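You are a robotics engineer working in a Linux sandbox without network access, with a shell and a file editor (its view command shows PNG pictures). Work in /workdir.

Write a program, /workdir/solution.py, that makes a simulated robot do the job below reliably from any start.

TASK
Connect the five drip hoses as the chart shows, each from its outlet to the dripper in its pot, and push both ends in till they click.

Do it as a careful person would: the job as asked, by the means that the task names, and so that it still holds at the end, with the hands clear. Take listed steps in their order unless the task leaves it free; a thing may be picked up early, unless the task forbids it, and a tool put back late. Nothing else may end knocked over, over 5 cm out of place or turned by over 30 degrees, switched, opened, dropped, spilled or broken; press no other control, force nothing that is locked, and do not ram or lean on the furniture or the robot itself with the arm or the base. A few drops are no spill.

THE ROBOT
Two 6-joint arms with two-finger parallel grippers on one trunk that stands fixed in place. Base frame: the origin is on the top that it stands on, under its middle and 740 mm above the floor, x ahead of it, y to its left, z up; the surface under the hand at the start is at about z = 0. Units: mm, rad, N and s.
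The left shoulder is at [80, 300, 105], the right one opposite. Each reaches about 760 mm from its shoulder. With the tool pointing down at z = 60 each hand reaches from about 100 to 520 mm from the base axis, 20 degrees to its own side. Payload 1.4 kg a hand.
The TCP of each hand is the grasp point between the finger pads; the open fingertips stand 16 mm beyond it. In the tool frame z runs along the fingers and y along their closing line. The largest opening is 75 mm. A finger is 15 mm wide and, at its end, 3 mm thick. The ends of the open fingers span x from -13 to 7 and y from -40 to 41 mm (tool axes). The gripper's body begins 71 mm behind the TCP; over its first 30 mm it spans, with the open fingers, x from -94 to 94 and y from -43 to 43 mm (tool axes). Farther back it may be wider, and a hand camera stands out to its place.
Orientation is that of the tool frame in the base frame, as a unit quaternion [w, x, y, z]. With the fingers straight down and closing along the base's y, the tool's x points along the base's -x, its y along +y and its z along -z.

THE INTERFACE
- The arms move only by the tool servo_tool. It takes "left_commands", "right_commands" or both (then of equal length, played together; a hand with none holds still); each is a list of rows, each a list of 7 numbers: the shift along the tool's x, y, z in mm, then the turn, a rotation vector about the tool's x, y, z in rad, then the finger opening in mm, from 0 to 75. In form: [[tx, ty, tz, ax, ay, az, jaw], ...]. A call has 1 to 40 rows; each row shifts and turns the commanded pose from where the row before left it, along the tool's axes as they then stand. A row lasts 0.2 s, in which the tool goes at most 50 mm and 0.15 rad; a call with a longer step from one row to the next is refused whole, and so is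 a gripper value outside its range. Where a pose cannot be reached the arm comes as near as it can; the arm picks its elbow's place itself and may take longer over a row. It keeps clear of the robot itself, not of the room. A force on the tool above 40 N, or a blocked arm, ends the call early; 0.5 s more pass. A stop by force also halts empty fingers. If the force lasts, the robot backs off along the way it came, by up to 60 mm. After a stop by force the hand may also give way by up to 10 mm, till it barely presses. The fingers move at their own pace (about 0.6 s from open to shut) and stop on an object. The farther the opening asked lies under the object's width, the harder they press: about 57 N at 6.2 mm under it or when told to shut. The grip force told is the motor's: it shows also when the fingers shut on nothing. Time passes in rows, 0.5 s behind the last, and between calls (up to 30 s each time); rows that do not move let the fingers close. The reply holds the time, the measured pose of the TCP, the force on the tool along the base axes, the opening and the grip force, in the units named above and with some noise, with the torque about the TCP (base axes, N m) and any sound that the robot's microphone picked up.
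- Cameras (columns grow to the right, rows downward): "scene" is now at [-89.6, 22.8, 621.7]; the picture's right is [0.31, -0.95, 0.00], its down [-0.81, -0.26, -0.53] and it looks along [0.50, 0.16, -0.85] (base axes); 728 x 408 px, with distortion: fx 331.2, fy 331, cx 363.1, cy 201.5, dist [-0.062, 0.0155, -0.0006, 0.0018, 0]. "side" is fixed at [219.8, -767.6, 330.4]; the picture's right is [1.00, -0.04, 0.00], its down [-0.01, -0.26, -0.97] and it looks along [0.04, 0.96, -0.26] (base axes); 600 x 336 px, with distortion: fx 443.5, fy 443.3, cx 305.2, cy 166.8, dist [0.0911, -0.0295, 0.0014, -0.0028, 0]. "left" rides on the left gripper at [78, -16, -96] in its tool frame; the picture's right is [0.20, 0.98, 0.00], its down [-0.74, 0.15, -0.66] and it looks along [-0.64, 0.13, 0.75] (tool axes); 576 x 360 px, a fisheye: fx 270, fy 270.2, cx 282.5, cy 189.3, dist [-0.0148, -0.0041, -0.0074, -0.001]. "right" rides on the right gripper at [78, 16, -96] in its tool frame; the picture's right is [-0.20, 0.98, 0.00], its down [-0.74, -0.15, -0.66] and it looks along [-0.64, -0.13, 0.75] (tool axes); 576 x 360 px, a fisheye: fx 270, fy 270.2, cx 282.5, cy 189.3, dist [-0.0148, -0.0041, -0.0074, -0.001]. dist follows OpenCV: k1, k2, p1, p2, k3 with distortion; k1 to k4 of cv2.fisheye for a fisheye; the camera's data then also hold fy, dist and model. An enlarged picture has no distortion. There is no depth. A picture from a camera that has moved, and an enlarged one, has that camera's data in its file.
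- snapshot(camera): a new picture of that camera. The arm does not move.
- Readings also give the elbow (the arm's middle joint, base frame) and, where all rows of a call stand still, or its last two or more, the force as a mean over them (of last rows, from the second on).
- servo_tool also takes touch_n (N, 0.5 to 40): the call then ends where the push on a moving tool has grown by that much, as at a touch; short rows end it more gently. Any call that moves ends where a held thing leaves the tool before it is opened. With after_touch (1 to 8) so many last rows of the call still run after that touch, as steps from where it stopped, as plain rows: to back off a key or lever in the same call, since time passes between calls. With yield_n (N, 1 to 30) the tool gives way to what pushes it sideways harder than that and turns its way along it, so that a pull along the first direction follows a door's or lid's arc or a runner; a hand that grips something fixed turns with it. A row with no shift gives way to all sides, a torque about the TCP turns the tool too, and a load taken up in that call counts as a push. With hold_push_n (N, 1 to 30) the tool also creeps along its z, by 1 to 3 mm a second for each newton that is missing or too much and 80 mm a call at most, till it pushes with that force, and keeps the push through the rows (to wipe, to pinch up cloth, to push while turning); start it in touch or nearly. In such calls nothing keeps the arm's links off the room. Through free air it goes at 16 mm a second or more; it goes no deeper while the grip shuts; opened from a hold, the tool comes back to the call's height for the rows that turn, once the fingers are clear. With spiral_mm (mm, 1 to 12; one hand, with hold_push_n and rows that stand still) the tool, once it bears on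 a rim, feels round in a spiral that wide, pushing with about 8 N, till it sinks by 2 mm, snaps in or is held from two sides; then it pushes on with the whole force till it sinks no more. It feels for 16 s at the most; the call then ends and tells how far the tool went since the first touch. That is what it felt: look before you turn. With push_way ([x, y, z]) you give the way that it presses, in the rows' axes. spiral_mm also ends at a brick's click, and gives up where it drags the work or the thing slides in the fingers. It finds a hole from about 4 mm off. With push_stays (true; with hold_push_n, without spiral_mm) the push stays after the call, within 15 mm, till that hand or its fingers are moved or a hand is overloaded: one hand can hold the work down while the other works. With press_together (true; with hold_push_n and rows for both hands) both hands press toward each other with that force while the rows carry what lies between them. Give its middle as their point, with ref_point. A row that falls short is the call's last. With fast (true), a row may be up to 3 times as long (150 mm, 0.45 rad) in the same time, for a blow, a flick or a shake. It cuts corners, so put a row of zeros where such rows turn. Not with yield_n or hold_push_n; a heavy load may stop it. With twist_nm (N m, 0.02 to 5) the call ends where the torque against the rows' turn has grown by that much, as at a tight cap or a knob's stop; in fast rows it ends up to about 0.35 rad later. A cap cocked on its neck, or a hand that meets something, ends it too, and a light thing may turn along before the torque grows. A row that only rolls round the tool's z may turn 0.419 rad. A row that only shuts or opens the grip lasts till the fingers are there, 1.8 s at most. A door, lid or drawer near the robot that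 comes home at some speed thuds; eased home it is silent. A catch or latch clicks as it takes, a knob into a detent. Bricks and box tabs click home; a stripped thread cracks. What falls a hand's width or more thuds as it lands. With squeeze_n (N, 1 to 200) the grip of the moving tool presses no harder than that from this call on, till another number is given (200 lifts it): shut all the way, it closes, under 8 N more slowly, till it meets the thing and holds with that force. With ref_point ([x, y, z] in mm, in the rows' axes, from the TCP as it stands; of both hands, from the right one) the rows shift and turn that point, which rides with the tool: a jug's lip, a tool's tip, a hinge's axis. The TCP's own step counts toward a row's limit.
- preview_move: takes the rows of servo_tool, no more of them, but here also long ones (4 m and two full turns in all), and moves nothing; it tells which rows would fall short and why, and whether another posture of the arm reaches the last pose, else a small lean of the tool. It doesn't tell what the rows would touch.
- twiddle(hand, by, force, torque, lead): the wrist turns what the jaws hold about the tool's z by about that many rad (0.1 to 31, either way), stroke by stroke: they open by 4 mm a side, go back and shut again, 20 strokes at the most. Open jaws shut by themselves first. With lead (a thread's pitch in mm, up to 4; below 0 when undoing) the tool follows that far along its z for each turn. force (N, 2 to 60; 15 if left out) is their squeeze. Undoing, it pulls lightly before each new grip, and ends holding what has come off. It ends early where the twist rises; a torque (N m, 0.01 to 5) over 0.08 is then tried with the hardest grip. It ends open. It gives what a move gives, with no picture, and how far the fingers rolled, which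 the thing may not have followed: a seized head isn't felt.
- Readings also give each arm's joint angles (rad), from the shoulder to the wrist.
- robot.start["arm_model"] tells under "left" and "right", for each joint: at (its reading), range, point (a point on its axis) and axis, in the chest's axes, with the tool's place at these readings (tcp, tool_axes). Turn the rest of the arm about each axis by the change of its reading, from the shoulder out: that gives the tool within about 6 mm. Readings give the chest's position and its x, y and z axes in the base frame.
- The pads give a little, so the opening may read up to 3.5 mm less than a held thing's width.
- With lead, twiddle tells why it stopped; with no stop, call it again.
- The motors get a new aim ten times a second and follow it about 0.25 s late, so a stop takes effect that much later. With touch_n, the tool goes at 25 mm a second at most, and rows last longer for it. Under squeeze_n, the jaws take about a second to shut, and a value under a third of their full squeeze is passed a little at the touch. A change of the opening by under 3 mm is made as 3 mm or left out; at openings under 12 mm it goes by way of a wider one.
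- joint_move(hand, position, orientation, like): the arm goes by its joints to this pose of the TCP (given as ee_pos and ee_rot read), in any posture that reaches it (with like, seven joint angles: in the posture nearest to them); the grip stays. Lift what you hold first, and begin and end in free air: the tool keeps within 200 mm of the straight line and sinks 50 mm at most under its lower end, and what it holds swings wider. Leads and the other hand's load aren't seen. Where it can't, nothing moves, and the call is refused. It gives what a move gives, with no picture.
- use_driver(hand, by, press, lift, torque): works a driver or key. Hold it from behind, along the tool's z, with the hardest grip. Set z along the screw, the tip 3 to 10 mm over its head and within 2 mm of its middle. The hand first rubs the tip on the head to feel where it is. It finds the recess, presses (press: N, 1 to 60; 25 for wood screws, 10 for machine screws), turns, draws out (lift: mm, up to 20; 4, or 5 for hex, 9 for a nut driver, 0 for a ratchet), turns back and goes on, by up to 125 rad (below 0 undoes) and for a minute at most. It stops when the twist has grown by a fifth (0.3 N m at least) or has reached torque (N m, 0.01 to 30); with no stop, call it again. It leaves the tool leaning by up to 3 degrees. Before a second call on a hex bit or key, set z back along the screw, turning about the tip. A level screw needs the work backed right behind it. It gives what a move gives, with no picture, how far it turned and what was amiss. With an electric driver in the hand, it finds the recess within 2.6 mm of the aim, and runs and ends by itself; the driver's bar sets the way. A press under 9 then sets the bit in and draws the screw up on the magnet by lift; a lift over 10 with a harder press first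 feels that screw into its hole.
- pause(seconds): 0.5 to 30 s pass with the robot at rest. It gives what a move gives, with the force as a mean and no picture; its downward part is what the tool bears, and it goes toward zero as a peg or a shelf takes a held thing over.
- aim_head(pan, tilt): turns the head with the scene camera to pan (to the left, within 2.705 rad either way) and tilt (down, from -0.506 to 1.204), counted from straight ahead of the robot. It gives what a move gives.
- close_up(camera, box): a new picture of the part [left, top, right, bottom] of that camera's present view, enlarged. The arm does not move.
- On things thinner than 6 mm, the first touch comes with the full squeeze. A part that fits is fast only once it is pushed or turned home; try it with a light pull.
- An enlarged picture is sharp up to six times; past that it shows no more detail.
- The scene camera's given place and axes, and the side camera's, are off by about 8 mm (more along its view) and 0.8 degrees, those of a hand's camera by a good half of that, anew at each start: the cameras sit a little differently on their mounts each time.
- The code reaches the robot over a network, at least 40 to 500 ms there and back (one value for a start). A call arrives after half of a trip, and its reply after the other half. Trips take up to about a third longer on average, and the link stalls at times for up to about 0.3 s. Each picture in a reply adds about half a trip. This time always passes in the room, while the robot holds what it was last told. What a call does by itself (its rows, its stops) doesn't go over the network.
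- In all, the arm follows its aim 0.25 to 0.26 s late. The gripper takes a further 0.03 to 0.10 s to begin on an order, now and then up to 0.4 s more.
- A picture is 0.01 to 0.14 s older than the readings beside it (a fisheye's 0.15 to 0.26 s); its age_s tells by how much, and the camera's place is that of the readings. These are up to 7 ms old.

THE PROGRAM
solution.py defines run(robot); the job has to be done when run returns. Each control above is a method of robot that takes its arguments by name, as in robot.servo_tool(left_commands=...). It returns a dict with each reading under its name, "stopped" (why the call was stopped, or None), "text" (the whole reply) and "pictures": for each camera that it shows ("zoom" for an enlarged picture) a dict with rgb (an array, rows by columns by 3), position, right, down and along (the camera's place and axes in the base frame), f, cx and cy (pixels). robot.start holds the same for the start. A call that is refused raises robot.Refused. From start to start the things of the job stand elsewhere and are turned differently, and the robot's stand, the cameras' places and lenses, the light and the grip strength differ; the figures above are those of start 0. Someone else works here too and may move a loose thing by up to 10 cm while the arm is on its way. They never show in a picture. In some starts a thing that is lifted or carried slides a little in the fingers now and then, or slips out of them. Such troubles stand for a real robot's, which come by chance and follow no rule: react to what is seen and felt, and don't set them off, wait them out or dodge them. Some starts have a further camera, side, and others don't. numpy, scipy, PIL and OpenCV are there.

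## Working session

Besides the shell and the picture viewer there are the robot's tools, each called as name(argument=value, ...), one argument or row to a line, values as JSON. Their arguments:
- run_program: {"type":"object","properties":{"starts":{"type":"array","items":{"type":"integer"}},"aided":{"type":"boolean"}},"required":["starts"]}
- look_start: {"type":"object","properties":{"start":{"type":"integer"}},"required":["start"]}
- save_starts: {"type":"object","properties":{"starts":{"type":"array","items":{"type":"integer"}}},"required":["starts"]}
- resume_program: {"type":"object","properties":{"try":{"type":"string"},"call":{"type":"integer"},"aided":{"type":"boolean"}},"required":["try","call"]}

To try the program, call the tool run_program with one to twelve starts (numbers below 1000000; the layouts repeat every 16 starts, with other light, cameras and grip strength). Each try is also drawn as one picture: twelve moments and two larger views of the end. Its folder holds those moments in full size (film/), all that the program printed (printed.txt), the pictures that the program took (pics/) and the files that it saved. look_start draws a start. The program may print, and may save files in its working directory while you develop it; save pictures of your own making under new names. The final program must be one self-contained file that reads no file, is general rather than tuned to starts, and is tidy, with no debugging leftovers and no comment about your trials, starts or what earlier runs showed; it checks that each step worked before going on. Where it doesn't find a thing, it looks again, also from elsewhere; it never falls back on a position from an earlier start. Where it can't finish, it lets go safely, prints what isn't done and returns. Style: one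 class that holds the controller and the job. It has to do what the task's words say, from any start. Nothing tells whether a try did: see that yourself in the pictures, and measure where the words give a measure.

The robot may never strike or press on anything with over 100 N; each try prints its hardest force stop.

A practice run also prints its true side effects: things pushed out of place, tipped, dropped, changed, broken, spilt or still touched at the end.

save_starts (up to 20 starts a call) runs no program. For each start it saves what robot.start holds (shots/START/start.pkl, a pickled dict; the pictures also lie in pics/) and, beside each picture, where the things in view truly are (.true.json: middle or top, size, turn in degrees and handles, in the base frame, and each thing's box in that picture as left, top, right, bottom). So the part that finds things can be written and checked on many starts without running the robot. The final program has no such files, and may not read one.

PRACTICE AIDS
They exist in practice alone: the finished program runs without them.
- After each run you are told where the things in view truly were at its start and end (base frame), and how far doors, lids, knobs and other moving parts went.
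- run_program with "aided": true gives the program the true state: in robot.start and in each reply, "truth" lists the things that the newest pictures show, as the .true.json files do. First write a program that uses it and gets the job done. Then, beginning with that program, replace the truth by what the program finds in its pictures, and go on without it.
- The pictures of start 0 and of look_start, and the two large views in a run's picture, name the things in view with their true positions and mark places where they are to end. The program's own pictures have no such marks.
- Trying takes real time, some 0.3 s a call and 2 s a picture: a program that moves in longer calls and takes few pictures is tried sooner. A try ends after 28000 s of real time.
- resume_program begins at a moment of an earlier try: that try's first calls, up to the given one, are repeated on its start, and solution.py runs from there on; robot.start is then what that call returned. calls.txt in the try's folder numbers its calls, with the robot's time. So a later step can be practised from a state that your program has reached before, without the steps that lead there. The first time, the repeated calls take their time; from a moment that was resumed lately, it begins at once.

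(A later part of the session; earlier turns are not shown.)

```bash
cd /workdir; cat src/6_job.py
```

```text
    def scan(self, closely=False):
        """Maps the table with the head, or also with the hands, and finds the connectors on it."""
        for arm in self.arms:
            self.park(arm)
        self.find_manifold()
        grids = [grid_round(np.array([270, 245.5 * side, BODY_RADIUS]), (230, 245), 1.0)
                 for side in (-1, 1)]
        views = [self.look(self.head, [(x, side * y, 0) for x in (40, 480) for y in (-20, 470)])
                 for side in (-1, 1)]
        halves = [tint_maps(view, grid, self.bodies()) for view, grid in zip(views, grids)]
        self.grid = np.hstack(grids)
        self.maps = {name: np.hstack([half[name] for half in halves]) for name in TINTS}
        layers = [self.maps, *(self.overfly() if closely else ())]
        for hose in self.hoses:
            found = []
            for maps in layers:
                for end in find_ends(maps, self.grid, hose.colour):
                    end.hemmed = clutter(maps, self.grid, end, 22) > 30
                    found.append(end)
            found = distinct(found)
            if sum(end.score > SURE for end in found) > len(unplugged(hose)):
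                self.check_sockets(hose.sockets)
            hose.ends = found[:len(unplugged(hose))]
            hose.pieces = find_pieces(self.maps, self.grid, hose.colour) if unplugged(hose) else []
            if hose.snag is not None:
                hose.snag = self.find_snag(hose)
                self.say('NOTE snag', hose.colour, hose.snag) if hose.snag is not None else 0  #D
        for hose in self.hoses:
            hose.rank = self.rank(hose)
            self.say(hose.colour, hose.rank, [(*np.int32(e.middle[:2]).tolist(), round(e.azimuth / DEG), round(float(e.score), 2), int(clutter(self.maps, self.grid, e, 22))) for e in hose.ends])  #D

    def rank(self, hose):
        """How late to begin a hose: those beside a snagged one come first, then that, then the topmost."""
        if hose.snag is not None:
            return -1000
        is_in_the_way = any(lies_near(hose, other.snag, 55) for other in self.hoses if other.snag is not None)
        is_lying = len(unplugged(hose)) == 2 and hose.ends
        return (covered(self.maps, self.grid, hose.ends) if is_lying else 0) - 2000 * is_in_the_way

    def find_snag(self, hose):
        """The place from which this hose runs deepest in under the manifold, or None."""
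        snags = {}
        for piece in hose.pieces if len(unplugged(hose)) == 2 else ():
            points = piece.middle + np.outer((0, -45, 45), level(piece.azimuth))
            own, *ahead = (points - self.manifold.place) @ self.manifold.axes
            for along, back, _ in ahead:
                if abs(along) < 137 and -30 < back < 15 and own[1] < 15:
                    snags[back] = piece.middle
        return snags[max(snags)] if snags else None

    def overfly(self):
        """Maps of the table as the hand cameras see it from above."""
        for arm in self.arms:
            for x, y, heading in SEARCH_POSES:
                q = inverse(arm, np.array([x, arm.side * y, 120.0]), plugging(arm.side * heading * DEG, 0.1))
                if self.room(arm, q, 75, wide=True) > 10:
                    self.travel(arm, q, jaw=75, rest=1)
                    yield tint_maps(self.look(arm), self.grid, self.bodies())
            self.park(arm)

    def check_sockets(self, sockets):
        """Takes a socket for empty again if the head sees the ring round its hole."""
        for socket in sockets:
            if socket.plugged:
                view = self.look(self.head, socket.place + 50 * CUBE)
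                self.say('ring', socket.name, '%.2f' % find_ring(view, socket.place, 8)[1])  #D
                if find_ring(view, socket.place, 8)[1] > 0.7:
                    print(f"The hose has come out of {socket.name}.")
                    socket.plugged = socket.taken = False

    # ------------------------------------------------------------------ choosing the next step

    def leeway(self, arm, middle, azimuth, angle):
        """The mm of room and reach that the hand has to spare to take what lies there at this angle."""
        spare = np.inf
        for rise, jaw in ((0, JAW), (HOVER, WIDE_JAW)):
            q = self.solve(arm, middle + rise * UP, picking(azimuth, angle), GRASP)
            spare = min(spare, 200 * (joint_room(arm, q) - 0.05), self.room(arm, q, jaw, tips=False))
        return spare

    def best_heading(self, arm, socket):
        """The heading along which this arm best plugs into the socket, or None."""
        others = [other.place for other in self.sockets() if other.taken and other is not socket]
        costs = {}
        for heading in np.arange(-70, 71, 10) * DEG:
            poses = [self.solve(arm, socket.place + (PIN_TIP + gap) * UP - back * level(heading),
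                                plugging(heading, angle), GRASP)
                     for gap, back, angle in ((65, 35, LEAN), (-7, 0, LEAN), (-7, 0, STEEP), (28, 45, STEEP))]
            if min(joint_room(arm, q) for q in poses) < 0.08:
                continue
            room = min(self.room(arm, q, 12, tips=False, without=socket) for q in poses)
            sight = socket.place - np.outer(np.arange(20, 160, 5), level(heading))
            beside = min((length((sight - place) * FLAT).min() for place in others), default=30)
            failures = sum(name == arm.name and abs(heading - tried) < 0.3 for name, tried in socket.failed)
            if room > 2:
                own = min(self.own_room(arm, q, arm_shape(arm, q, 12)) for q in poses[:2])
                costs[heading] = (abs(heading + arm.side * 0.2) + 0.08 * max(10 - room, 0) + 0.04 * max(55 - own, 0)
                                  + 0.04 * max(22 - beside, 0) + 0.5 * failures)
        return min(costs, key=costs.get, default=None)

    def ways_to(self, sockets):
        """Each arm that can work at one of these sockets, with the socket and a heading."""
        ways = [(arm, socket, self.best_heading(arm, socket)) for socket in sockets for arm in self.arms]
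        return [way for way in ways if way[2] is not None]

    @staticmethod
    def is_awkward(hose, end, angle, daring):
        """Whether to leave a connector be for now: it was missed there, or it isn't free.

        One that is hemmed in is by turns drawn out by its hose and picked out from straight above.
        """
        hemmed = end.hemmed * (2 if angle == LEAN else hose.draws % 2 == 0)
        return max(misses(hose, end, angle), hemmed, hose.snag is not None and hose.draws < 3) > daring

    def next_plug(self, hoses, daring):
        """The best step that plugs an end in as things lie, or None."""
        options = []
        for hose in hoses:
            ways = self.ways_to(unplugged(hose))
            takes = [(None, *way) for way in ways if way[1].taken]
            takes = takes or [(end, *way) for end in hose.ends for way in ways
                              if self.leeway(way[0], end.middle, end.azimuth, LEAN) > LEAST_LEEWAY[daring]]
            for end, arm, socket, heading in takes:
                if end and self.is_awkward(hose, end, LEAN, daring):
                    continue
                cost = (2 * hose.setbacks + sum(name == arm.name for name, _ in socket.failed)
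                        + max(length((socket.place - arm.base) * FLAT) - 420, 0) / 100)
                if end and len(unplugged(hose)) == 2:
                    drag = max((length(other.middle - socket.place) - 340
                                for other in hose.ends if other is not end), default=100)
                    follows = [other for other, _, second, _ in takes
                               if other is not end and second is not socket]
                    cost += (1.5 + 1.5 * bool(socket.pot) + 2 * (not follows) + max(drag, 0) / 200
                             + any(other.hemmed for other in follows) - end.middle[0] / 1000)
                options.append(Bag(cost=cost, hose=hose, arm=arm, act=self.plug, daring=daring,
                                   thing=end, socket=socket, heading=heading))
        return min(options, key=lambda option: option.cost, default=None)

    def grips(self, hose, thing, daring):
        """The ways to take this from above, the best first; after each miss another comes first."""
        grips = [Bag(arm=arm, flip=flip, angle=angle,
                     spare=self.leeway(arm, thing.middle, thing.azimuth + flip, angle))
                 for arm in self.arms for flip in (0, np.pi) for angle in (SQUARE, PAST_SQUARE)]
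        grips = [grip for grip in grips if grip.spare > LEAST_LEEWAY[daring]]
        grips.sort(key=lambda grip: length(thing.middle - grip.arm.base) / 100 - min(grip.spare, 15)
                   + 3 * (grip.angle != SQUARE))
        first = misses(hose, thing, SQUARE) % max(len(grips), 1)
        return grips[first:] + grips[:first]

    def moving(self, hose, thing, grips, place, azimuth, daring):
        """The step that lays a connector or piece there, by the first of the grips that can; or None."""
        for grip in grips:
            if self.leeway(grip.arm, place, azimuth + grip.flip, grip.angle) > 10:
                return Bag(act=self.move, hose=hose, thing=thing, place=place, azimuth=azimuth,
                           daring=daring, **vars(grip))
        return None

    def free_space(self, hose, places, azimuths):
        """How far from other hoses the ends of this one would lie in these poses."""
        litter = np.max([self.maps[name] for name in CHART_BARS if name != hose.colour], 0)
        free = cv2.distanceTransform(np.uint8(blur(litter, 1.5) < 0.5), cv2.DIST_L2, 5)
        return laid_on(free, *(places - self.grid[0, 0]).T[:2], azimuths, [10, -10, -30], [0] * 3).min(1)

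    def spots(self, hose, end):
        """Places and azimuths to lay this connector at, the best first."""
        fixed = fixed_ends(hose)
        others = [other.middle for other in hose.ends if other is not end]
        root = (fixed + others + [end.middle - HOSE_LENGTH * level(end.azimuth)])[0] * FLAT
        places = np.repeat(self.grid[70:340:15, 110:-110:15].reshape(-1, 3), 5, 0)
        bends = np.resize([0, -0.4, 0.4, -0.8, 0.8], len(places))
        azimuths, span = azimuth_of((places - root).T) + bends, length(places - root)
        costs = (length(places - end.middle) / 150 + 2 * abs(bends)
                 + 0.2 * np.maximum(32 - self.free_space(hose, places, azimuths), 0)
                 + abs(span - (TETHER - 25 if fixed else HOSE_LENGTH)) / 60)
        usable = [i for i in np.argsort(costs) if span[i] < TETHER or not fixed]
        return [(places[i], azimuths[i]) for i in usable[:500]]

    def next_move(self, hoses, daring):
        """A step that lays a connector where it can be taken for plugging, or None."""
        for hose in loose(hoses):
            arms = {arm.name: arm for arm, _, _ in self.ways_to(unplugged(hose))}.values()
            for end in hose.ends:
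                grips = [] if self.is_awkward(hose, end, SQUARE, daring) else self.grips(hose, end, daring)
                for place, azimuth in self.spots(hose, end) if grips else ():
                    is_handy = any(all(self.leeway(arm, place, azimuth + off, LEAN) > 7
                                       for off in (0, -0.3, 0.3)) for arm in arms)
                    step = is_handy and self.moving(hose, end, grips, place, azimuth, daring)
                    if step:
                        return step
        return None

    def handles(self, hose):
        """Pieces to draw this hose by, each turned to the place of what is to come free."""
        if hose.snag is not None:
            for piece in sorted(hose.pieces, key=lambda piece: abs(length(piece.middle - hose.snag) - 55)):
                piece.azimuth += np.pi * (level(piece.azimuth) @ (hose.snag - piece.middle) < 0)
                yield piece, hose.snag
        elif hose.pieces:
            roots = fixed_ends(hose) or [thing.middle for thing in hose.ends or hose.pieces]
            for piece in traced(hose.pieces, roots[hose.draws % len(roots)])[::-1]:
                yield piece, piece.middle + np.clip(HOSE_LENGTH - piece.run, 50, 150) * level(piece.azimuth)

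    def draws(self, hose, daring):
        """The steps that would draw this hose into the open by a piece of it, the best first."""
        fixed = fixed_ends(hose)
        places = self.grid[90:250:15, 260:-260:15].reshape(-1, 3)
        for piece, stuck in self.handles(hose):
            if (clutter(self.maps, self.grid, piece, 9) > 8 or misses(hose, piece, SQUARE) > daring
                    or any(lies_near(other, piece.middle, 13) for other in self.hoses if other is not hose)
                    or any(length(piece.middle - end.middle) < 35 for end in hose.ends)):
                continue
            beyond = length(stuck - piece.middle)
            trailing, drawn = azimuth_of((stuck - places).T), length(places - stuck) - beyond
            if hose.snag is None:
                free = self.free_space(hose, places + beyond * level(trailing), trailing)
                costs = abs(drawn - 120) / 30 + 0.15 * np.maximum(30 - free, 0)
            else:                                      # half along the hose, half toward the robot
                costs = abs(drawn - 90) / 30 + 3 * abs(trailing - azimuth_of(stuck - piece.middle) / 2)
            usable = [i for i in np.argsort(costs) if drawn[i] > 40
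                      and all(length(places[i] - place) < piece.run for place in fixed)]
            for i, grip in itertools.product(usable[:60], self.grips(hose, piece, daring)):
                step = self.moving(hose, piece, [grip], places[i], trailing[i], 1)
                if step:
                    yield step

    def next_draw(self, hoses, daring):
        """A step that draws a hose into the open where it is hemmed in or hidden, or None."""
        return next((step for hose in loose(hoses) if hose.snag is None
                     for step in self.draws(hose, daring)), None)

    def next_freeing(self, hoses, daring):
        """A step that gets a hose out from under the manifold, with a hand to lift that, or None."""
        for hose in loose(hoses):
            if hose.snag is not None and hose.draws < 3:
                lifts = self.ways_to(sorted(self.outlets, key=lambda outlet: length(outlet.place - hose.snag)))
                for step in self.draws(hose, daring):
                    for arm, outlet, heading in lifts:
                        apart = arm.side * (outlet.place - [step.thing.middle, step.place])[:, 1]
                        if arm is not step.arm and (apart > (155, 100)).all():
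                            step.act, step.lift = self.free, (arm, outlet, heading)
                            return step
        return None

    # ------------------------------------------------------------------ picking up and laying down

    def take_up(self, step, angle, flip=0.0):
        """Takes the step's lying connector or piece of hose, with the fingers at this angle to it."""
< truncated lines 248-285 >
...      self.back_off(arm)
        self.check_grip(arm)
        hose.misses.pop()

    def check_grip(self, arm):
        if self.opening(arm) < arm.held.width / 2:
            arm.held = None
            raise RuntimeError(f"it slipped out of the {arm.name} hand")

    def lay_down(self, arm, place, axes, approach=np.zeros(3)):
        """Lays what the hand holds on the table, coming from `approach` off the place."""
        self.travel(arm, self.solve(arm, place + approach + 35 * UP, axes, GRASP), pace=0.7)
        arm.way_out = [60 * UP]
        self.glide(arm, place + 12 * UP, axes, GRASP, pace=0.6)
        self.lower(arm, GRASP, BODY_RADIUS - 1)
        arm.held = None
        self.grip(arm, JAW)

    def move(self, step):
        """Lays a connector or piece elsewhere, the last stretch so that what trails lies straight."""
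        arm, azimuth, is_piece = step.arm, step.azimuth + step.flip, step.thing.width == HOSE_WIDTH
        step.hose.setbacks += 0.3
        step.hose.draws += is_piece or step.thing.hemmed
        self.take_up(step, step.angle, step.flip)
        approach = level(step.azimuth) * (40 if is_piece else -50)
        if self.leeway(arm, step.place + approach, azimuth, step.angle) < 2:
            approach = np.zeros(3)
        self.lay_down(arm, step.place, picking(azimuth, step.angle), approach)

    def free(self, step):
        """Draws a hose out from under the manifold while the other hand lifts that by an outlet."""
        arm, outlet, heading = step.lift
        self.come_to(arm, outlet, heading)
        hold = outlet.place - 6 * UP
        self.glide(arm, hold + 16 * UP, plugging(heading, STEEP), GRASP, pace=0.6, rest=1)
        arm.way_out = [40 * UP, 80 * UP - 80 * level(heading)]
        self.trim(arm, GRASP, hold, 1.2)
        self.lower(arm, GRASP, hold[2])
        self.note(arm, 'hold', hold)  #D
        if self.grip(arm, 0) < SOCKET_RADIUS:
            raise RuntimeError(f"{outlet.name} was missed")
        resting, (place, axes) = self.joints(arm), self.pose(arm)
        try:
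            for force in np.arange(6, 27, 2):
                self.press(arm, self.solve(arm, place + 18 * UP, axes), GRASP, [force * UP])
                self.note(arm, 'lifting %d' % force, place + axes @ GRASP)  #D
                if self.pose(arm)[0][2] > place[2] + 14:
                    break
            if self.pose(arm)[0][2] < place[2] + 10 or self.opening(arm) < SOCKET_RADIUS:
                raise RuntimeError("the manifold could not be lifted")
            self.tag = 'lift'; self.look(self.head, hold + (120, 250, 0) * CUBE)  #D
            self.move(step)
            self.note(arm, 'drawn', place + axes @ GRASP); self.tag = 'lift'; self.look(self.head, hold + (120, 250, 0) * CUBE)  #D
        finally:
            self.press(arm, resting, GRASP, np.outer(np.linspace(force, 0, 8), UP))
            self.note(arm, 'set down', place + axes @ GRASP)  #D

    # ------------------------------------------------------------------ plugging in

    def sight_pin(self, arm, view):
        """Finds the held pin anew in a close-up, and tells whether it showed.

        Distances along the view come from sizes and are less sure, so they are averaged.
        """
        self.check_grip(arm)
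        held, (place, axes) = arm.held, self.pose(arm)
        tip, pin = place + axes @ held.tip, axes @ held.pin
        for slid in (0, 7, -6):
            across, along, way, score = fit_pin(view, tip + slid * pin, pin)
            self.say('pin', slid, across @ axes, along @ axes, '%.2f' % score)  #D
            if score > (0.42 if slid else 0.33):
                anew = slid or not held.seen or length(across) > 0.8
                held.tip = held.tip + (slid * pin + across + along * (1 if anew else 0.3)) @ axes
                held.pin, held.seen = way @ axes, True
                return True
        return False

    def sight_socket(self, view, socket, first):
        """Corrects the socket's place by this close-up, and tells whether it showed."""
        if first:
            place, score = find_socket(view, socket.place, socket.height)
        else:
            across, along, score = fit_socket(view, socket.place, socket.height)
            place = socket.place + across + 0.6 * along
        self.say('socket', place - socket.place, '%.2f' % score)  #D
        if score > 0.3:
            socket.place = place
        return score > 0.3

    def sight(self, arm, socket, first=False):
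        """Finds the held pin and the socket under it anew, and tells whether the socket showed."""
        place, axes = self.pose(arm)
        view = self.look(arm, np.vstack([place + axes @ (arm.held.tip - 4 * arm.held.pin) + 14 * CUBE,
                                         socket.place - 7 * UP + (20 if first else 14) * CUBE]))
        self.sight_pin(arm, view)
        return self.sight_socket(view, socket, first)

    def bring(self, arm, socket, heading):
        """Brings the held pin upright over the socket, and finds them both there."""
        held, axes, ahead = arm.held, plugging(heading, LEAN), level(heading)
        held.pin, held.seen = np.array([np.sin(LEAN), 0, np.cos(LEAN)]), False
        held.tip = GRASP + PIN_TIP * held.pin
        place, now = self.pose(arm)
        self.tag = 'hand'  #D
        if not self.sight_pin(arm, self.look(arm, place + now @ held.tip + 17 * CUBE)):
            raise RuntimeError("its pin is not to be seen in the fingers")
        self.tag = 'set'  #D
        self.travel(arm, self.solve(arm, socket.place + 65 * UP - 35 * ahead, axes, held.tip))
        self.check_grip(arm)
        arm.way_out = [25 * UP, 140 * UP - 30 * ahead, 140 * UP - 110 * ahead]     # clear of the plants
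        for height, aside in ((40, 0), (28, 14), (28, -14)):
            place = socket.place + height * UP + aside * np.cross(UP, ahead)
            self.glide(arm, place, axes, held.tip, pace=0.6, rest=1)
            if self.sight(arm, socket, first=True):
                return
        raise RuntimeError(f"{socket.name} is not to be seen")

    def set_in(self, arm, socket, heading):
        """Sets the held pin into the mouth of the socket, where it stands by itself."""
        held = arm.held
        for beyond in (-0.5, -0.5, -2.0, 1.0, -0.5, -3.5, 2.5, -0.5):
            self.glide(arm, socket.place + 10 * UP, plugging(heading, LEAN), held.tip, pace=0.4, rest=1)
            for _ in range(3):
                self.sight(arm, socket)
                aim = socket.place + beyond * level(heading)
                miss = length(self.landing(arm, self.joints(arm), held.tip, aim[2])[0] - aim)
                self.trim(arm, held.tip, aim)
                if miss < 2.0:
                    break
            self.lower(arm, held.tip, socket.place[2] - 3)
            self.note(arm, 'lowered', socket.place, held.tip)  #D
            depth = self.work_in(arm, socket)
            if 1.2 < depth < 2.5:
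                depth = self.work_in(arm, socket)
            if depth > 1.9:
                socket.taken = True
                return
        raise RuntimeError(f"its pin did not go into {socket.name}")

    def work_in(self, arm, socket):
        """Circles on the socket, first lightly and then pressing; gives how deep the pin has sunk."""
        light = [size * level(i * np.pi / 4) - 3 * UP for i, size in enumerate(np.linspace(0.8, 1.8, 14))]
        firm = [1.5 * level(i * np.pi / 3) - 9 * UP for i in range(6)]
        self.press(arm, self.joints(arm), arm.held.tip, [*light, -6 * UP, *firm, -10 * UP, -10 * UP])
        self.relax(arm)
        place, axes = self.pose(arm)
        self.note(arm, 'worked', socket.place, arm.held.tip)  #D
        return (socket.place - place - axes @ arm.held.tip)[2]

    def come_to(self, arm, socket, heading):
        """Brings the open hand before a connector that stands in its socket."""
        place = socket.place + (PIN_TIP + 28) * UP - 45 * level(heading)
        self.travel(arm, self.solve(arm, place, plugging(heading, STEEP), GRASP), jaw=JAW + 6, rest=1)
        self.tag = 'again'  #D
        if not self.sight_socket(self.look(arm, socket.place - 5 * UP + 20 * CUBE), socket, True):
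            raise RuntimeError(f"{socket.name} is not to be seen")

    def push_home(self, arm, socket, heading):
        """Grips the standing connector more from above, and pushes till it clicks.

        It leans a little as the hose pulls it and only goes home straight, so each push
        holds it at another lean.
        """
        ahead, clicks = level(heading), self.clicks
        self.glide(arm, socket.place + PIN_TIP * UP, plugging(heading, STEEP), GRASP, pace=0.6)
        self.note(arm, 'pivoted', socket.place + PIN_TIP * UP); self.tag = 'pivot'; self.look(arm, socket.place + 24 * CUBE); self.say('tilt', self.true(arm, False))  #D
        if self.grip(arm, 0) < 9:
            socket.taken = False
            raise RuntimeError(f"it did not stay in {socket.name}")
        place, axes = self.pose(arm)
        mouth = place + axes @ GRASP - PIN_TIP * UP
        at = (mouth - place) @ axes
        for force, back, aside in PUSHES:
            leaning = turn((aside * ahead - back * np.cross(UP, ahead)) * DEG) @ axes
            q = self.solve(arm, mouth, leaning, at)
            if joint_room(arm, q) > 0.03:
                self.press(arm, q, at, [-push * UP for push in (force, force, force, min(force, 18))])
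            self.note(arm, 'push %d %g %g %s' % (force, back, aside, self.true(arm, force > 30)), mouth, at)  #D
            if self.clicks > clicks:
                return
            if self.opening(arm) < 9:
                socket.taken = False
                break
        raise RuntimeError(f"it did not click into {socket.name}")

    def plug(self, step):
        """Takes an end and sets it into its socket, unless it stands there, and clicks it in."""
        arm, socket, heading, clicks = step.arm, step.socket, step.heading, self.clicks
        if step.thing:
            self.take_up(step, LEAN)
        socket.failed.append((arm.name, heading))
        if step.thing:
            self.bring(arm, socket, heading)
            self.set_in(arm, socket, heading)
            arm.held = None
            self.grip(arm, JAW + 2)
        else:
            self.come_to(arm, socket, heading)
        arm.way_out = [28 * UP - 45 * level(heading), 70 * UP - 110 * level(heading)]
        if self.clicks == clicks:
            self.push_home(arm, socket, heading)
        socket.plugged = True
        for hose in self.hoses:
            hose.misses = hose.misses if hose is step.hose else []

    def withdraw(self, arm):
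        """Leaves the work: lays back what the hand holds, opens, and backs away."""
        self.relax(arm)
        if arm.held and self.opening(arm) > arm.held.width / 2:
            self.back_off(arm)
            self.lay_down(arm, arm.held.place, arm.held.axes)
        arm.held = None
        self.grip(arm, JAW + 2)
        self.back_off(arm)

    # ------------------------------------------------------------------ the job

    def turns(self):
        """Groups of hoses in the order in which to look for a step, each with how daring it may be.

        A hose that is begun gets finished, and the topmost come next: else they loop round each other.
        """
        left = [hose for hose in self.hoses if unplugged(hose)]
        begun = [hose for hose in left if hose.setbacks < 2 and any(socket.taken for socket in hose.sockets)]
        waiting = [hose for hose in left if all(hose is not other for other in begun)]
        topmost = begun + [hose for hose in waiting if all(hose.rank <= other.rank + 1 for other in waiting)]
        return [(begun, 0), (topmost, 0), (topmost, 1), *((left, i) for i in range(len(LEAST_LEEWAY)))]

    def next_step(self):
        """Looks at the table and chooses what to do; None if nothing more can be done."""
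        self.tag = 'table'  #D
        self.scan()
        looked_closely = False
        for hoses, daring in self.turns():
            step = self.next_freeing(hoses, daring) or self.next_plug(hoses, daring)
            if step and step.act == self.plug and step.socket.pot:
                self.find_pots([step.socket.pot])
                step = self.next_plug(hoses, daring)
            step = step or self.next_move(hoses, daring)
            if not (step or looked_closely) and any(len(hose.ends) < len(unplugged(hose)) for hose in hoses):
                self.tag = 'fly'  #D
                self.scan(closely=True)
                looked_closely = True
                step = self.next_plug(hoses, daring) or self.next_move(hoses, daring)
            step = step or self.next_draw(hoses, daring)
            if step:
                return step
        return None

    def attempt(self, what, act, *arguments):
        """Does something that may fail, and tells whether it worked."""
        try:
            act(*arguments)
            return True
        except (RuntimeError, self.robot.Refused) as trouble:
            print(f"{what}: {trouble}.")
            self.say('FAIL', what, trouble)  #D
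            return False

    def connect_all(self):
        for _ in range(40):
            self.dump()  #D
            if all(socket.plugged for socket in self.sockets()):
                for arm in self.arms:
                    self.park(arm)
                self.tag = 'check'  #D
                self.check_sockets(self.sockets())
                if all(socket.plugged for socket in self.sockets()):
                    return
            step = self.next_step()
            if not step:
                return
            self.say('==', step.hose.colour, step.arm.name, *(('PLUG', step.socket.name, step.thing and step.thing.middle, round(step.heading / DEG)) if hasattr(step, 'socket') else ('MOVE', step.thing.middle, step.thing.width, step.place, round(step.azimuth / DEG))))  #D
            if not self.attempt(f"The {step.hose.colour} hose", step.act, step):
                step.hose.setbacks += 1
            for arm in self.arms:
                if not (arm.parked or any(self.attempt("Backing away", self.withdraw, arm) for _ in range(3))):
                    return

    def run(self):
        if self.attempt("Looking round", self.survey):
            self.attempt("Connecting", self.connect_all)
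        for arm in self.arms:
            if not arm.parked:
                self.attempt("Letting go", self.withdraw, arm)
                self.attempt("Parking", self.park, arm)
        self.tag = 'end'; self.look(self.head, self.manifold.place + (60, 0, 70) + (130, 300, 70) * CUBE)  #D
        if not self.hoses:
            print("Not done: no hose is connected.")
        for hose in self.hoses:
            for socket in unplugged(hose):
                print(f"Not done: the {hose.colour} hose is not clicked into {socket.name}.")


def run(robot):
    DripHoseJob(robot).run()
```

```bash
cd /workdir; sed -n 246,290p src/6_job.py; cat src/3_hoses.py; cat dev/dbg.py
```

```text
    def take_up(self, step, angle, flip=0.0):
        """Takes the step's lying connector or piece of hose, with the fingers at this angle to it."""
        arm, hose, thing = step.arm, step.hose, step.thing
        finder = find_pieces if thing.width == HOSE_WIDTH else find_ends
        hose.misses.append((thing.middle, angle))
        for _ in range(3):
            axes = picking(thing.azimuth + flip, angle)
            self.travel(arm, self.solve(arm, thing.middle + HOVER * UP, axes, GRASP), jaw=WIDE_JAW, rest=1)
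            grid = grid_round(thing.middle, 60, 1.0)
            self.tag = 'pick'  #D
            maps = tint_maps(self.look(arm), grid, self.bodies())
            found = [other for other in finder(maps, grid, hose.colour) if other.score > SURE
                     or (thing.score > SURE and length(other.middle - thing.middle) < 10)]
            if not found:
                raise RuntimeError("it is not where it was seen")
            last, thing = thing, min(found, key=lambda other: length(other.middle - thing.middle))
            if finder is find_pieces:
                thing.azimuth += np.pi * (np.cos(thing.azimuth - last.azimuth) < 0)
            self.say('seen', thing.middle - last.middle, '%.1f %.2f' % ((thing.azimuth - last.azimuth) / DEG, thing.score), 'clutter', clutter(maps, grid, thing, 22, ()))  #D
            if self.leeway(arm, thing.middle, thing.azimuth + flip, angle) < LEAST_LEEWAY[step.daring] - 4:
                raise RuntimeError("there is no room to take it")
            if length(thing.middle - last.middle) < 10 and np.cos(thing.azimuth - last.azimuth) > 0.98:
                break
        is_hemmed = finder is find_ends and clutter(maps, grid, thing, 22, halo=()) > 30
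        if is_hemmed and angle == LEAN and not step.daring:
            raise RuntimeError("something lies against it")
        axes = picking(thing.azimuth + flip, angle)
        self.check_reach(arm, self.solve(arm, thing.middle - 4 * UP, axes, GRASP))
        arm.way_out = [50 * UP]
        self.glide(arm, thing.middle + 14 * UP, axes, GRASP, jaw=NARROW_JAW if is_hemmed else JAW, pace=0.5, rest=1)
        self.trim(arm, GRASP, thing.middle, 0.7 if is_hemmed else 1.2)
        self.lower(arm, GRASP, -2.5 if angle == SQUARE else 1.0 if angle == LEAN else 0.0)
        self.note(arm, 'down', thing.middle)  #D
        width = self.grip(arm, 0)
        self.note(arm, 'shut', thing.middle)  #D
        least = 0.8 if finder is find_pieces else thing.width - 2.5                 # a hose squashes
        if not least < width < thing.width + (0.6 if angle == LEAN else 2.5):
            raise RuntimeError("it was not taken cleanly")
        arm.held = Bag(place=thing.middle, axes=axes, width=width, run=step.thing.run, fixed=fixed_ends(hose))
        self.back_off(arm)
        self.check_grip(arm)
        hose.misses.pop()

    def check_grip(self, arm):
        if self.opening(arm) < arm.held.width / 2:
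# Bounds on how a colour differs from the table's: in log red over blue, log green, log brightness.
TINTS = {"green": ((-0.3, 0.55), (0.2, 9), (-9, 0.2)),
         "black": ((0.02, 0.45), (-0.2, 0.16), (-9, -0.38)),
         "white": ((0.1, 0.5), (-0.15, 0.15), (0.15, 9)),
         "brown": ((0.45, 9), (-0.3, 0.09), (-9, 0.1)),
         "grey": ((0.09, 0.42), (-0.15, 0.15), (-0.36, 0.17)),
         "brass": ((0.55, 9), (0.1, 9), (-9, 9))}
# A connector along its pin, from its middle: the hose's start, the body's two ends, the pin's tip.
TAIL, BODY_BACK, BODY_FRONT, PIN_TIP = -19.5, -13.5, 8.5, 19.5
BODY_RADIUS, PIN_RADIUS, HOSE_WIDTH, HOSE_LENGTH = 6.0, 3.0, 5.0, 416.0
SURE = 0.74                               # the score from which a connector or piece is beyond doubt


def tint_maps(view, grid, bodies=()):
    """For each hose colour and for brass, how surely each point of a 1 mm grid has it.

    What lies behind the convex `bodies`, each given by its corners, is left out.
    """
    rgb = view.rgb.copy()
    for corners in bodies:
        if ((corners - view.place) @ view.axes[:, 2]).min() > 20:
            cv2.fillConvexPoly(rgb, cv2.convexHull(np.int32(project(view, corners))), (0, 0, 0))
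    rgb = sample(rgb, project(view, grid))
    tints = np.log(rgb + 6) @ np.float32([[1, -0.5, 1 / 3], [0, 1, 1 / 3], [-1, -0.5, 1 / 3]])
    seen = cv2.erode((rgb.min(-1) > 0).astype(np.uint8), disc(3)) > 0
    if seen.sum() < 100:
        return {name: np.zeros(seen.shape, np.float32) for name in TINTS}
    table = np.median(tints[seen & (tints[..., 0] <= np.percentile(tints[seen, 0], 40))], 0)
    for _ in range(3):
        bare = np.float32(seen & (abs(tints - table) < (0.07, 0.06, 0.35)).all(-1))
        table = (blur(tints * bare[..., None], 14) + 0.01 * table) / (blur(bare, 14) + 0.01)[..., None]
    tints = blur(tints - table, 0.6)
    maps = {}
    for name, bounds in TINTS.items():
        low, high = np.transpose(bounds)
        inside = (np.minimum(tints - low, high - tints) / (0.08, 0.08, 0.14)).min(-1)
        maps[name] = np.float32(seen * np.clip(inside + 0.5, 0, 1))
    return maps


def laid_on(image, x, y, azimuth, along, across):
    """An image of a 1 mm grid at points along and across each of several poses, a row for each."""
    x, y, azimuth = (np.reshape(value, (-1, 1)) for value in (x, y, azimuth))
    along, across = np.ravel(along), np.ravel(across)
    rows = x + along * np.cos(azimuth) - across * np.sin(azimuth)
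    columns = y + along * np.sin(azimuth) + across * np.cos(azimuth)
    return sample(image, np.dstack([columns, rows]))


def end_stencil():
    """Points along and across a lying connector, and weights for its colour and for brass there."""
    along, across = np.meshgrid(np.arange(-30, 24, 1.5), np.arange(-11, 11.1, 1.375))
    off = abs(across)

    def share(first, last, inner, outer):
        mask = (along > first) & (along < last) & (off >= inner) & (off < outer)
        return mask / mask.sum()

    own = (0.35 * share(BODY_BACK, BODY_FRONT, 0, 3.5) + 0.35 * share(BODY_BACK, BODY_FRONT, 3.5, 6)
           + 0.1 * share(-30, BODY_BACK, 0, 2.5) - 0.5 * share(-22, BODY_FRONT, 7.5, 12)
           - 0.3 * share(BODY_FRONT + 1, 24, 0, 8) - 0.1 * share(-30, TAIL, 4, 8))
    brass = 0.4 * share(BODY_FRONT, PIN_TIP - 2, 0, 3) - 0.4 * share(BODY_FRONT, 24, 5, 9)
    used = (own != 0) | (brass != 0)
    return along[used], across[used], own[used], brass[used]


def find_ends(maps, grid, colour):
    """The lying connectors of that colour, the surest first: middle, the pin's azimuth, score."""
    along, across, *weights = end_stencil()

    def best(poses):
        poses = np.array(list(itertools.product(*poses)))
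        body, pin = (laid_on(maps[name], *poses.T, along, across) @ weight
                     for name, weight in zip((colour, "brass"), weights))
        scores = body + pin - 2 * np.maximum(0.12 - pin, 0)
        return (*poses[scores.argmax()], scores.max())

    thick = blur(maps[colour], 3.5) - 0.7 * blur(maps[colour], 9)
    near_brass = cv2.dilate(blur(maps["brass"], 2.5), disc(49)) > 0.1
    spots = np.argwhere((thick >= cv2.dilate(thick, disc(9))) & (thick > 0.22) & near_brass)
    ends = []
    for x, y in sorted(spots, key=lambda spot: -thick[tuple(spot)])[:40]:
        azimuth, span = 0.0, np.pi
        for reach, count in ((7.5, 7), (2.0, 5), (0.6, 5)):
            steps = np.linspace(-reach, reach, count)
            x, y, azimuth, score = best((x + steps, y + steps, azimuth + np.linspace(-span, span, 25)))
            span = max(span / 12, 0.08)
        ends.append(Bag(middle=grid[0, 0] + (x, y, 0), azimuth=azimuth, score=score, colour=colour,
                        width=2 * BODY_RADIUS, run=HOSE_LENGTH))
    return distinct([end for end in ends if end.score > 0.6])


def distinct(ends):
    """The surest first, without those that are the same connector again."""
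    kept = []
    for end in sorted(ends, key=lambda end: -end.score):
        if all(length(end.middle - other.middle) > 14 for other in kept):
            kept.append(end)
    return kept


def find_pieces(maps, grid, colour):
    """Straight pieces of that hose, about a centimetre apart: middle and azimuth."""
    alone = maps[colour] - 0.5 * np.max([maps[name] for name in maps if name != colour], 0)
    fine = blur(maps[colour], 1.2)
    spots = np.argwhere((fine > 0.5) & (blur(maps[colour], 5) < 0.62 * fine))
    spots = spots[np.unique(spots // 10, axis=0, return_index=True)[1]]
    core = np.meshgrid(np.arange(-14, 15, 2), (-0.6, 0.6))
    flanks = np.meshgrid(np.arange(-14, 15, 2), (-6, -4, 4, 6))
    asides, azimuths = np.meshgrid(np.arange(-4, 4.1, 0.67), np.arange(36) * np.pi / 36)
    pieces = []
    for spot in spots:
        x, y = spot[0] - asides * np.sin(azimuths), spot[1] + asides * np.cos(azimuths)
        scores = (laid_on(alone, x, y, azimuths, *core).mean(1)
                  - laid_on(maps[colour], x, y, azimuths, *flanks).mean(1))
        i = scores.argmax()
        if scores[i] > 0.5:
            pieces.append(Bag(middle=grid[0, 0] + (x.flat[i], y.flat[i], 0), azimuth=azimuths.flat[i],
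                              score=scores[i], colour=colour, width=HOSE_WIDTH, run=0.0))
    return pieces


def traced(pieces, start):
    """The pieces in their order along the hose from `start`, turned that way, each with its `run`."""
    chain, place, run = [], start, 0.0
    while pieces:
        piece = min(pieces, key=lambda piece: length(piece.middle - place))
        way = piece.middle - place
        if chain and length(way) > 80:
            break
        place, run = piece.middle, run + length(way)
        piece.azimuth, piece.run = piece.azimuth + np.pi * (level(piece.azimuth) @ way < 0), run
        pieces = [other for other in pieces if length(other.middle - place) > 12]
        chain.append(piece)
    return chain


def covered(maps, grid, ends):
    """For how many mm other hoses lie over the one with these ends, followed from the first."""
    own = maps[ends[0].colour]
    other = np.max([image for image in maps.values() if image is not own], 0)
    toll = (1 + 8 * blur(np.clip(1 - own + other, 0, 1), 1.0) + 20 * (1 - np.maximum(own, other))).ravel()
    width = own.shape[1]
    strides = {1: 1.0, width: 1.0, width - 1: 1.41, width + 1: 1.41}
    graph = diags([(toll[:-i] + toll[i:]) * size / 2 for i, size in strides.items()], list(strides))
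    first, *path = (length(grid - end.middle).argmin() for end in ends)
    totals, before = dijkstra(graph, False, first, True, limit=4000)
    reach = np.minimum(length(grid - ends[0].middle).ravel(), HOSE_LENGTH - 20)
    path = path or [np.argmax(7 * reach - totals)]
    while before[path[-1]] >= 0:
        path.append(before[path[-1]])
    return int(((other - own).ravel()[path] > 0.5).sum())


def clutter(maps, grid, thing, behind, halo=("black", "grey")):
    """How many mm² of other things lie where the fingers come down beside a connector or piece.

    Its own colour, and the tints of a `halo` of blur and shadow, count only farther out.
    """
    edge = thing.width / 2
    along, across = np.meshgrid(np.arange(-behind, 9), np.r_[-8:0, 1:9])
    pose = (*(thing.middle - grid[0, 0])[:2], thing.azimuth, along, across + np.sign(across) * (edge + 1.5))
    found = [laid_on(image, *pose) * (abs(across.ravel()) > 3 * (name in (thing.colour, *halo)))
             for name, image in maps.items()]
    return float((np.max(found, 0) > 0.6).sum())


# ---------------- development only ----------------
import pickle,time,traceback
np.set_printoptions(precision=1,suppress=True,linewidth=170)
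class Dbg(DripHoseJob):
    def __init__(s,robot):
        s.log=open('log.txt','w'); s.shots=[]; s.strays=[]; s.T={}; s.ncall=0
        class P:
            start=robot.start; Refused=robot.Refused
            def __getattr__(_,n):
                def f(**k):
                    r=getattr(robot,n)(**k); s.ncall+=1
                    if r.get('stopped') or r.get('heard'): s.say('!!',n,r.get('stopped'),r.get('heard'))
                    for l in r['text'].split('\n'):
                        if n=='servo_tool' and 'row ' in l and not r.get('stopped'): s.say('!! short',l[:300])
                    if 'truth' in r and r.get('pictures'): s.truth=r['truth']
                    return r
                return f
        if 'left' not in robot.start.get('pictures',{}) or 'arm_model' not in robot.start:
            d=pickle.load(open('/workdir/shots/0/start.pkl','rb')); robot.start['arm_model']=d['arm_model']; robot.start['pictures']=d['pictures']
            if 'left_ee_pos' not in robot.start: r=robot.pause(seconds=.5); robot.start.update({k:v for k,v in r.items() if k!='pictures'})
            robot.start['chest position']=robot.start.get('chest position',d['chest position'])
        super().__init__(P())
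    def restore(s,run,plugged=()):
        S=pickle.load(open(f'/workdir/runs/{run}/state.pkl','rb'))
        for a,b in zip(s.arms,S['arms']): vars(a).update({k:b[k] for k in ('shift','bias','sag','mount','eye','gaze')})
        s.head.mount=S['head']; s.manifold=S['manifold']; s.pots=S['pots']; s.hoses=S['hoses']; s.white=S['white']; s.chart_x=S['chart_x']
        for h in s.hoses:
            h.misses=[]; h.snag=s.manifold.place; h.draws=0; h.setbacks=0; h.rank=0; h.pieces=[]
            for k in h.sockets: k.plugged=k.taken=k.name in plugged; k.failed=[]
        s.outlets=[h.sockets[0] for h in s.hoses]
        for a in s.arms:
            if abs(s.joints(a)-PARKED).max()<.05: a.command=PARKED; a.parked=True
        s.aim_head()
        for a in s.arms: s.take(a)
    def note(s,arm,tag,goal,at=None):
        p,R=s.pose(arm); at=GRASP if at is None else at
        s.say(tag,'off',p+R@at-goal,'w',s.reply[arm.name+'_grip_width'],'F',s.reply[arm.name+'_wrist_force'])
    def say(s,*a):
        print('[%d %.0f]'%(s.ncall,s.reply['t']),*a,file=s.log,flush=True)
        s.nfail=getattr(s,'nfail',0)+(a[0]=='FAIL'); s.nstep=getattr(s,'nstep',0)+(a[0]=='==')
        if a[0]=='==' and (s.nfail>=getattr(s,'maxfail',7) or s.nstep>26): raise KeyError('dev abort')
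    def take(s,camera,box=None):
        v,q=super().take(camera,box); c=s.corrected(camera,v,q)
        s.shots.append(dict(n=s.ncall,cam=camera.name,zoom=box is not None,raw={k:x for k,x in vars(v).items() if k!='rgb'},q=q,place=c.place,axes=c.axes,tool=None if q is None else s.pose(camera,q),truth=getattr(s,'truth',None),tag=getattr(s,'tag','')))
        return v,q
    def adjust(s,*a):
        pickle.dump((a[0],[(c.name,vars(v),q) for c,v,q in a[1]],[(f[0].name,vars(f[1]),*f[2:]) for f in a[2]]),open('adjust.pkl','wb')) if getattr(s,'keep',0) else 0
        t=time.process_time(); super().adjust(*a); s.say('adjust %.1fs'%(time.process_time()-t),'head',s.head.mount[:3],s.head.mount[3:]/DEG,'manifold',s.manifold.place)
        for m in s.arms: s.say(m.name,m.shift,m.bias/DEG,m.sag*1000,m.mount[:3],m.mount[3:]/DEG)
    def dump(s):
        pickle.dump(dict(strays=s.strays,shots=s.shots,arms=[{k:v for k,v in vars(a).items() if k!='view'} for a in s.arms],head=s.head.mount,manifold=s.manifold,pots=s.pots,hoses=s.hoses,white=s.white,chart_x=s.chart_x),open('state.pkl','wb'))
    def conns(s,colour=None): return [t for t in s.truth if t['name'].endswith('connector') and (colour is None or t['name'].startswith(colour))]
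    def true(s,arm,go=True):
        if not go or not hasattr(s,'truth'): return ''
        s.take(arm); p,R=s.pose(arm); g=p+R@GRASP
        return [(t['tilt'],t['centre']) for t in s.conns() if length(np.array(t['centre'])-g)<30]
```

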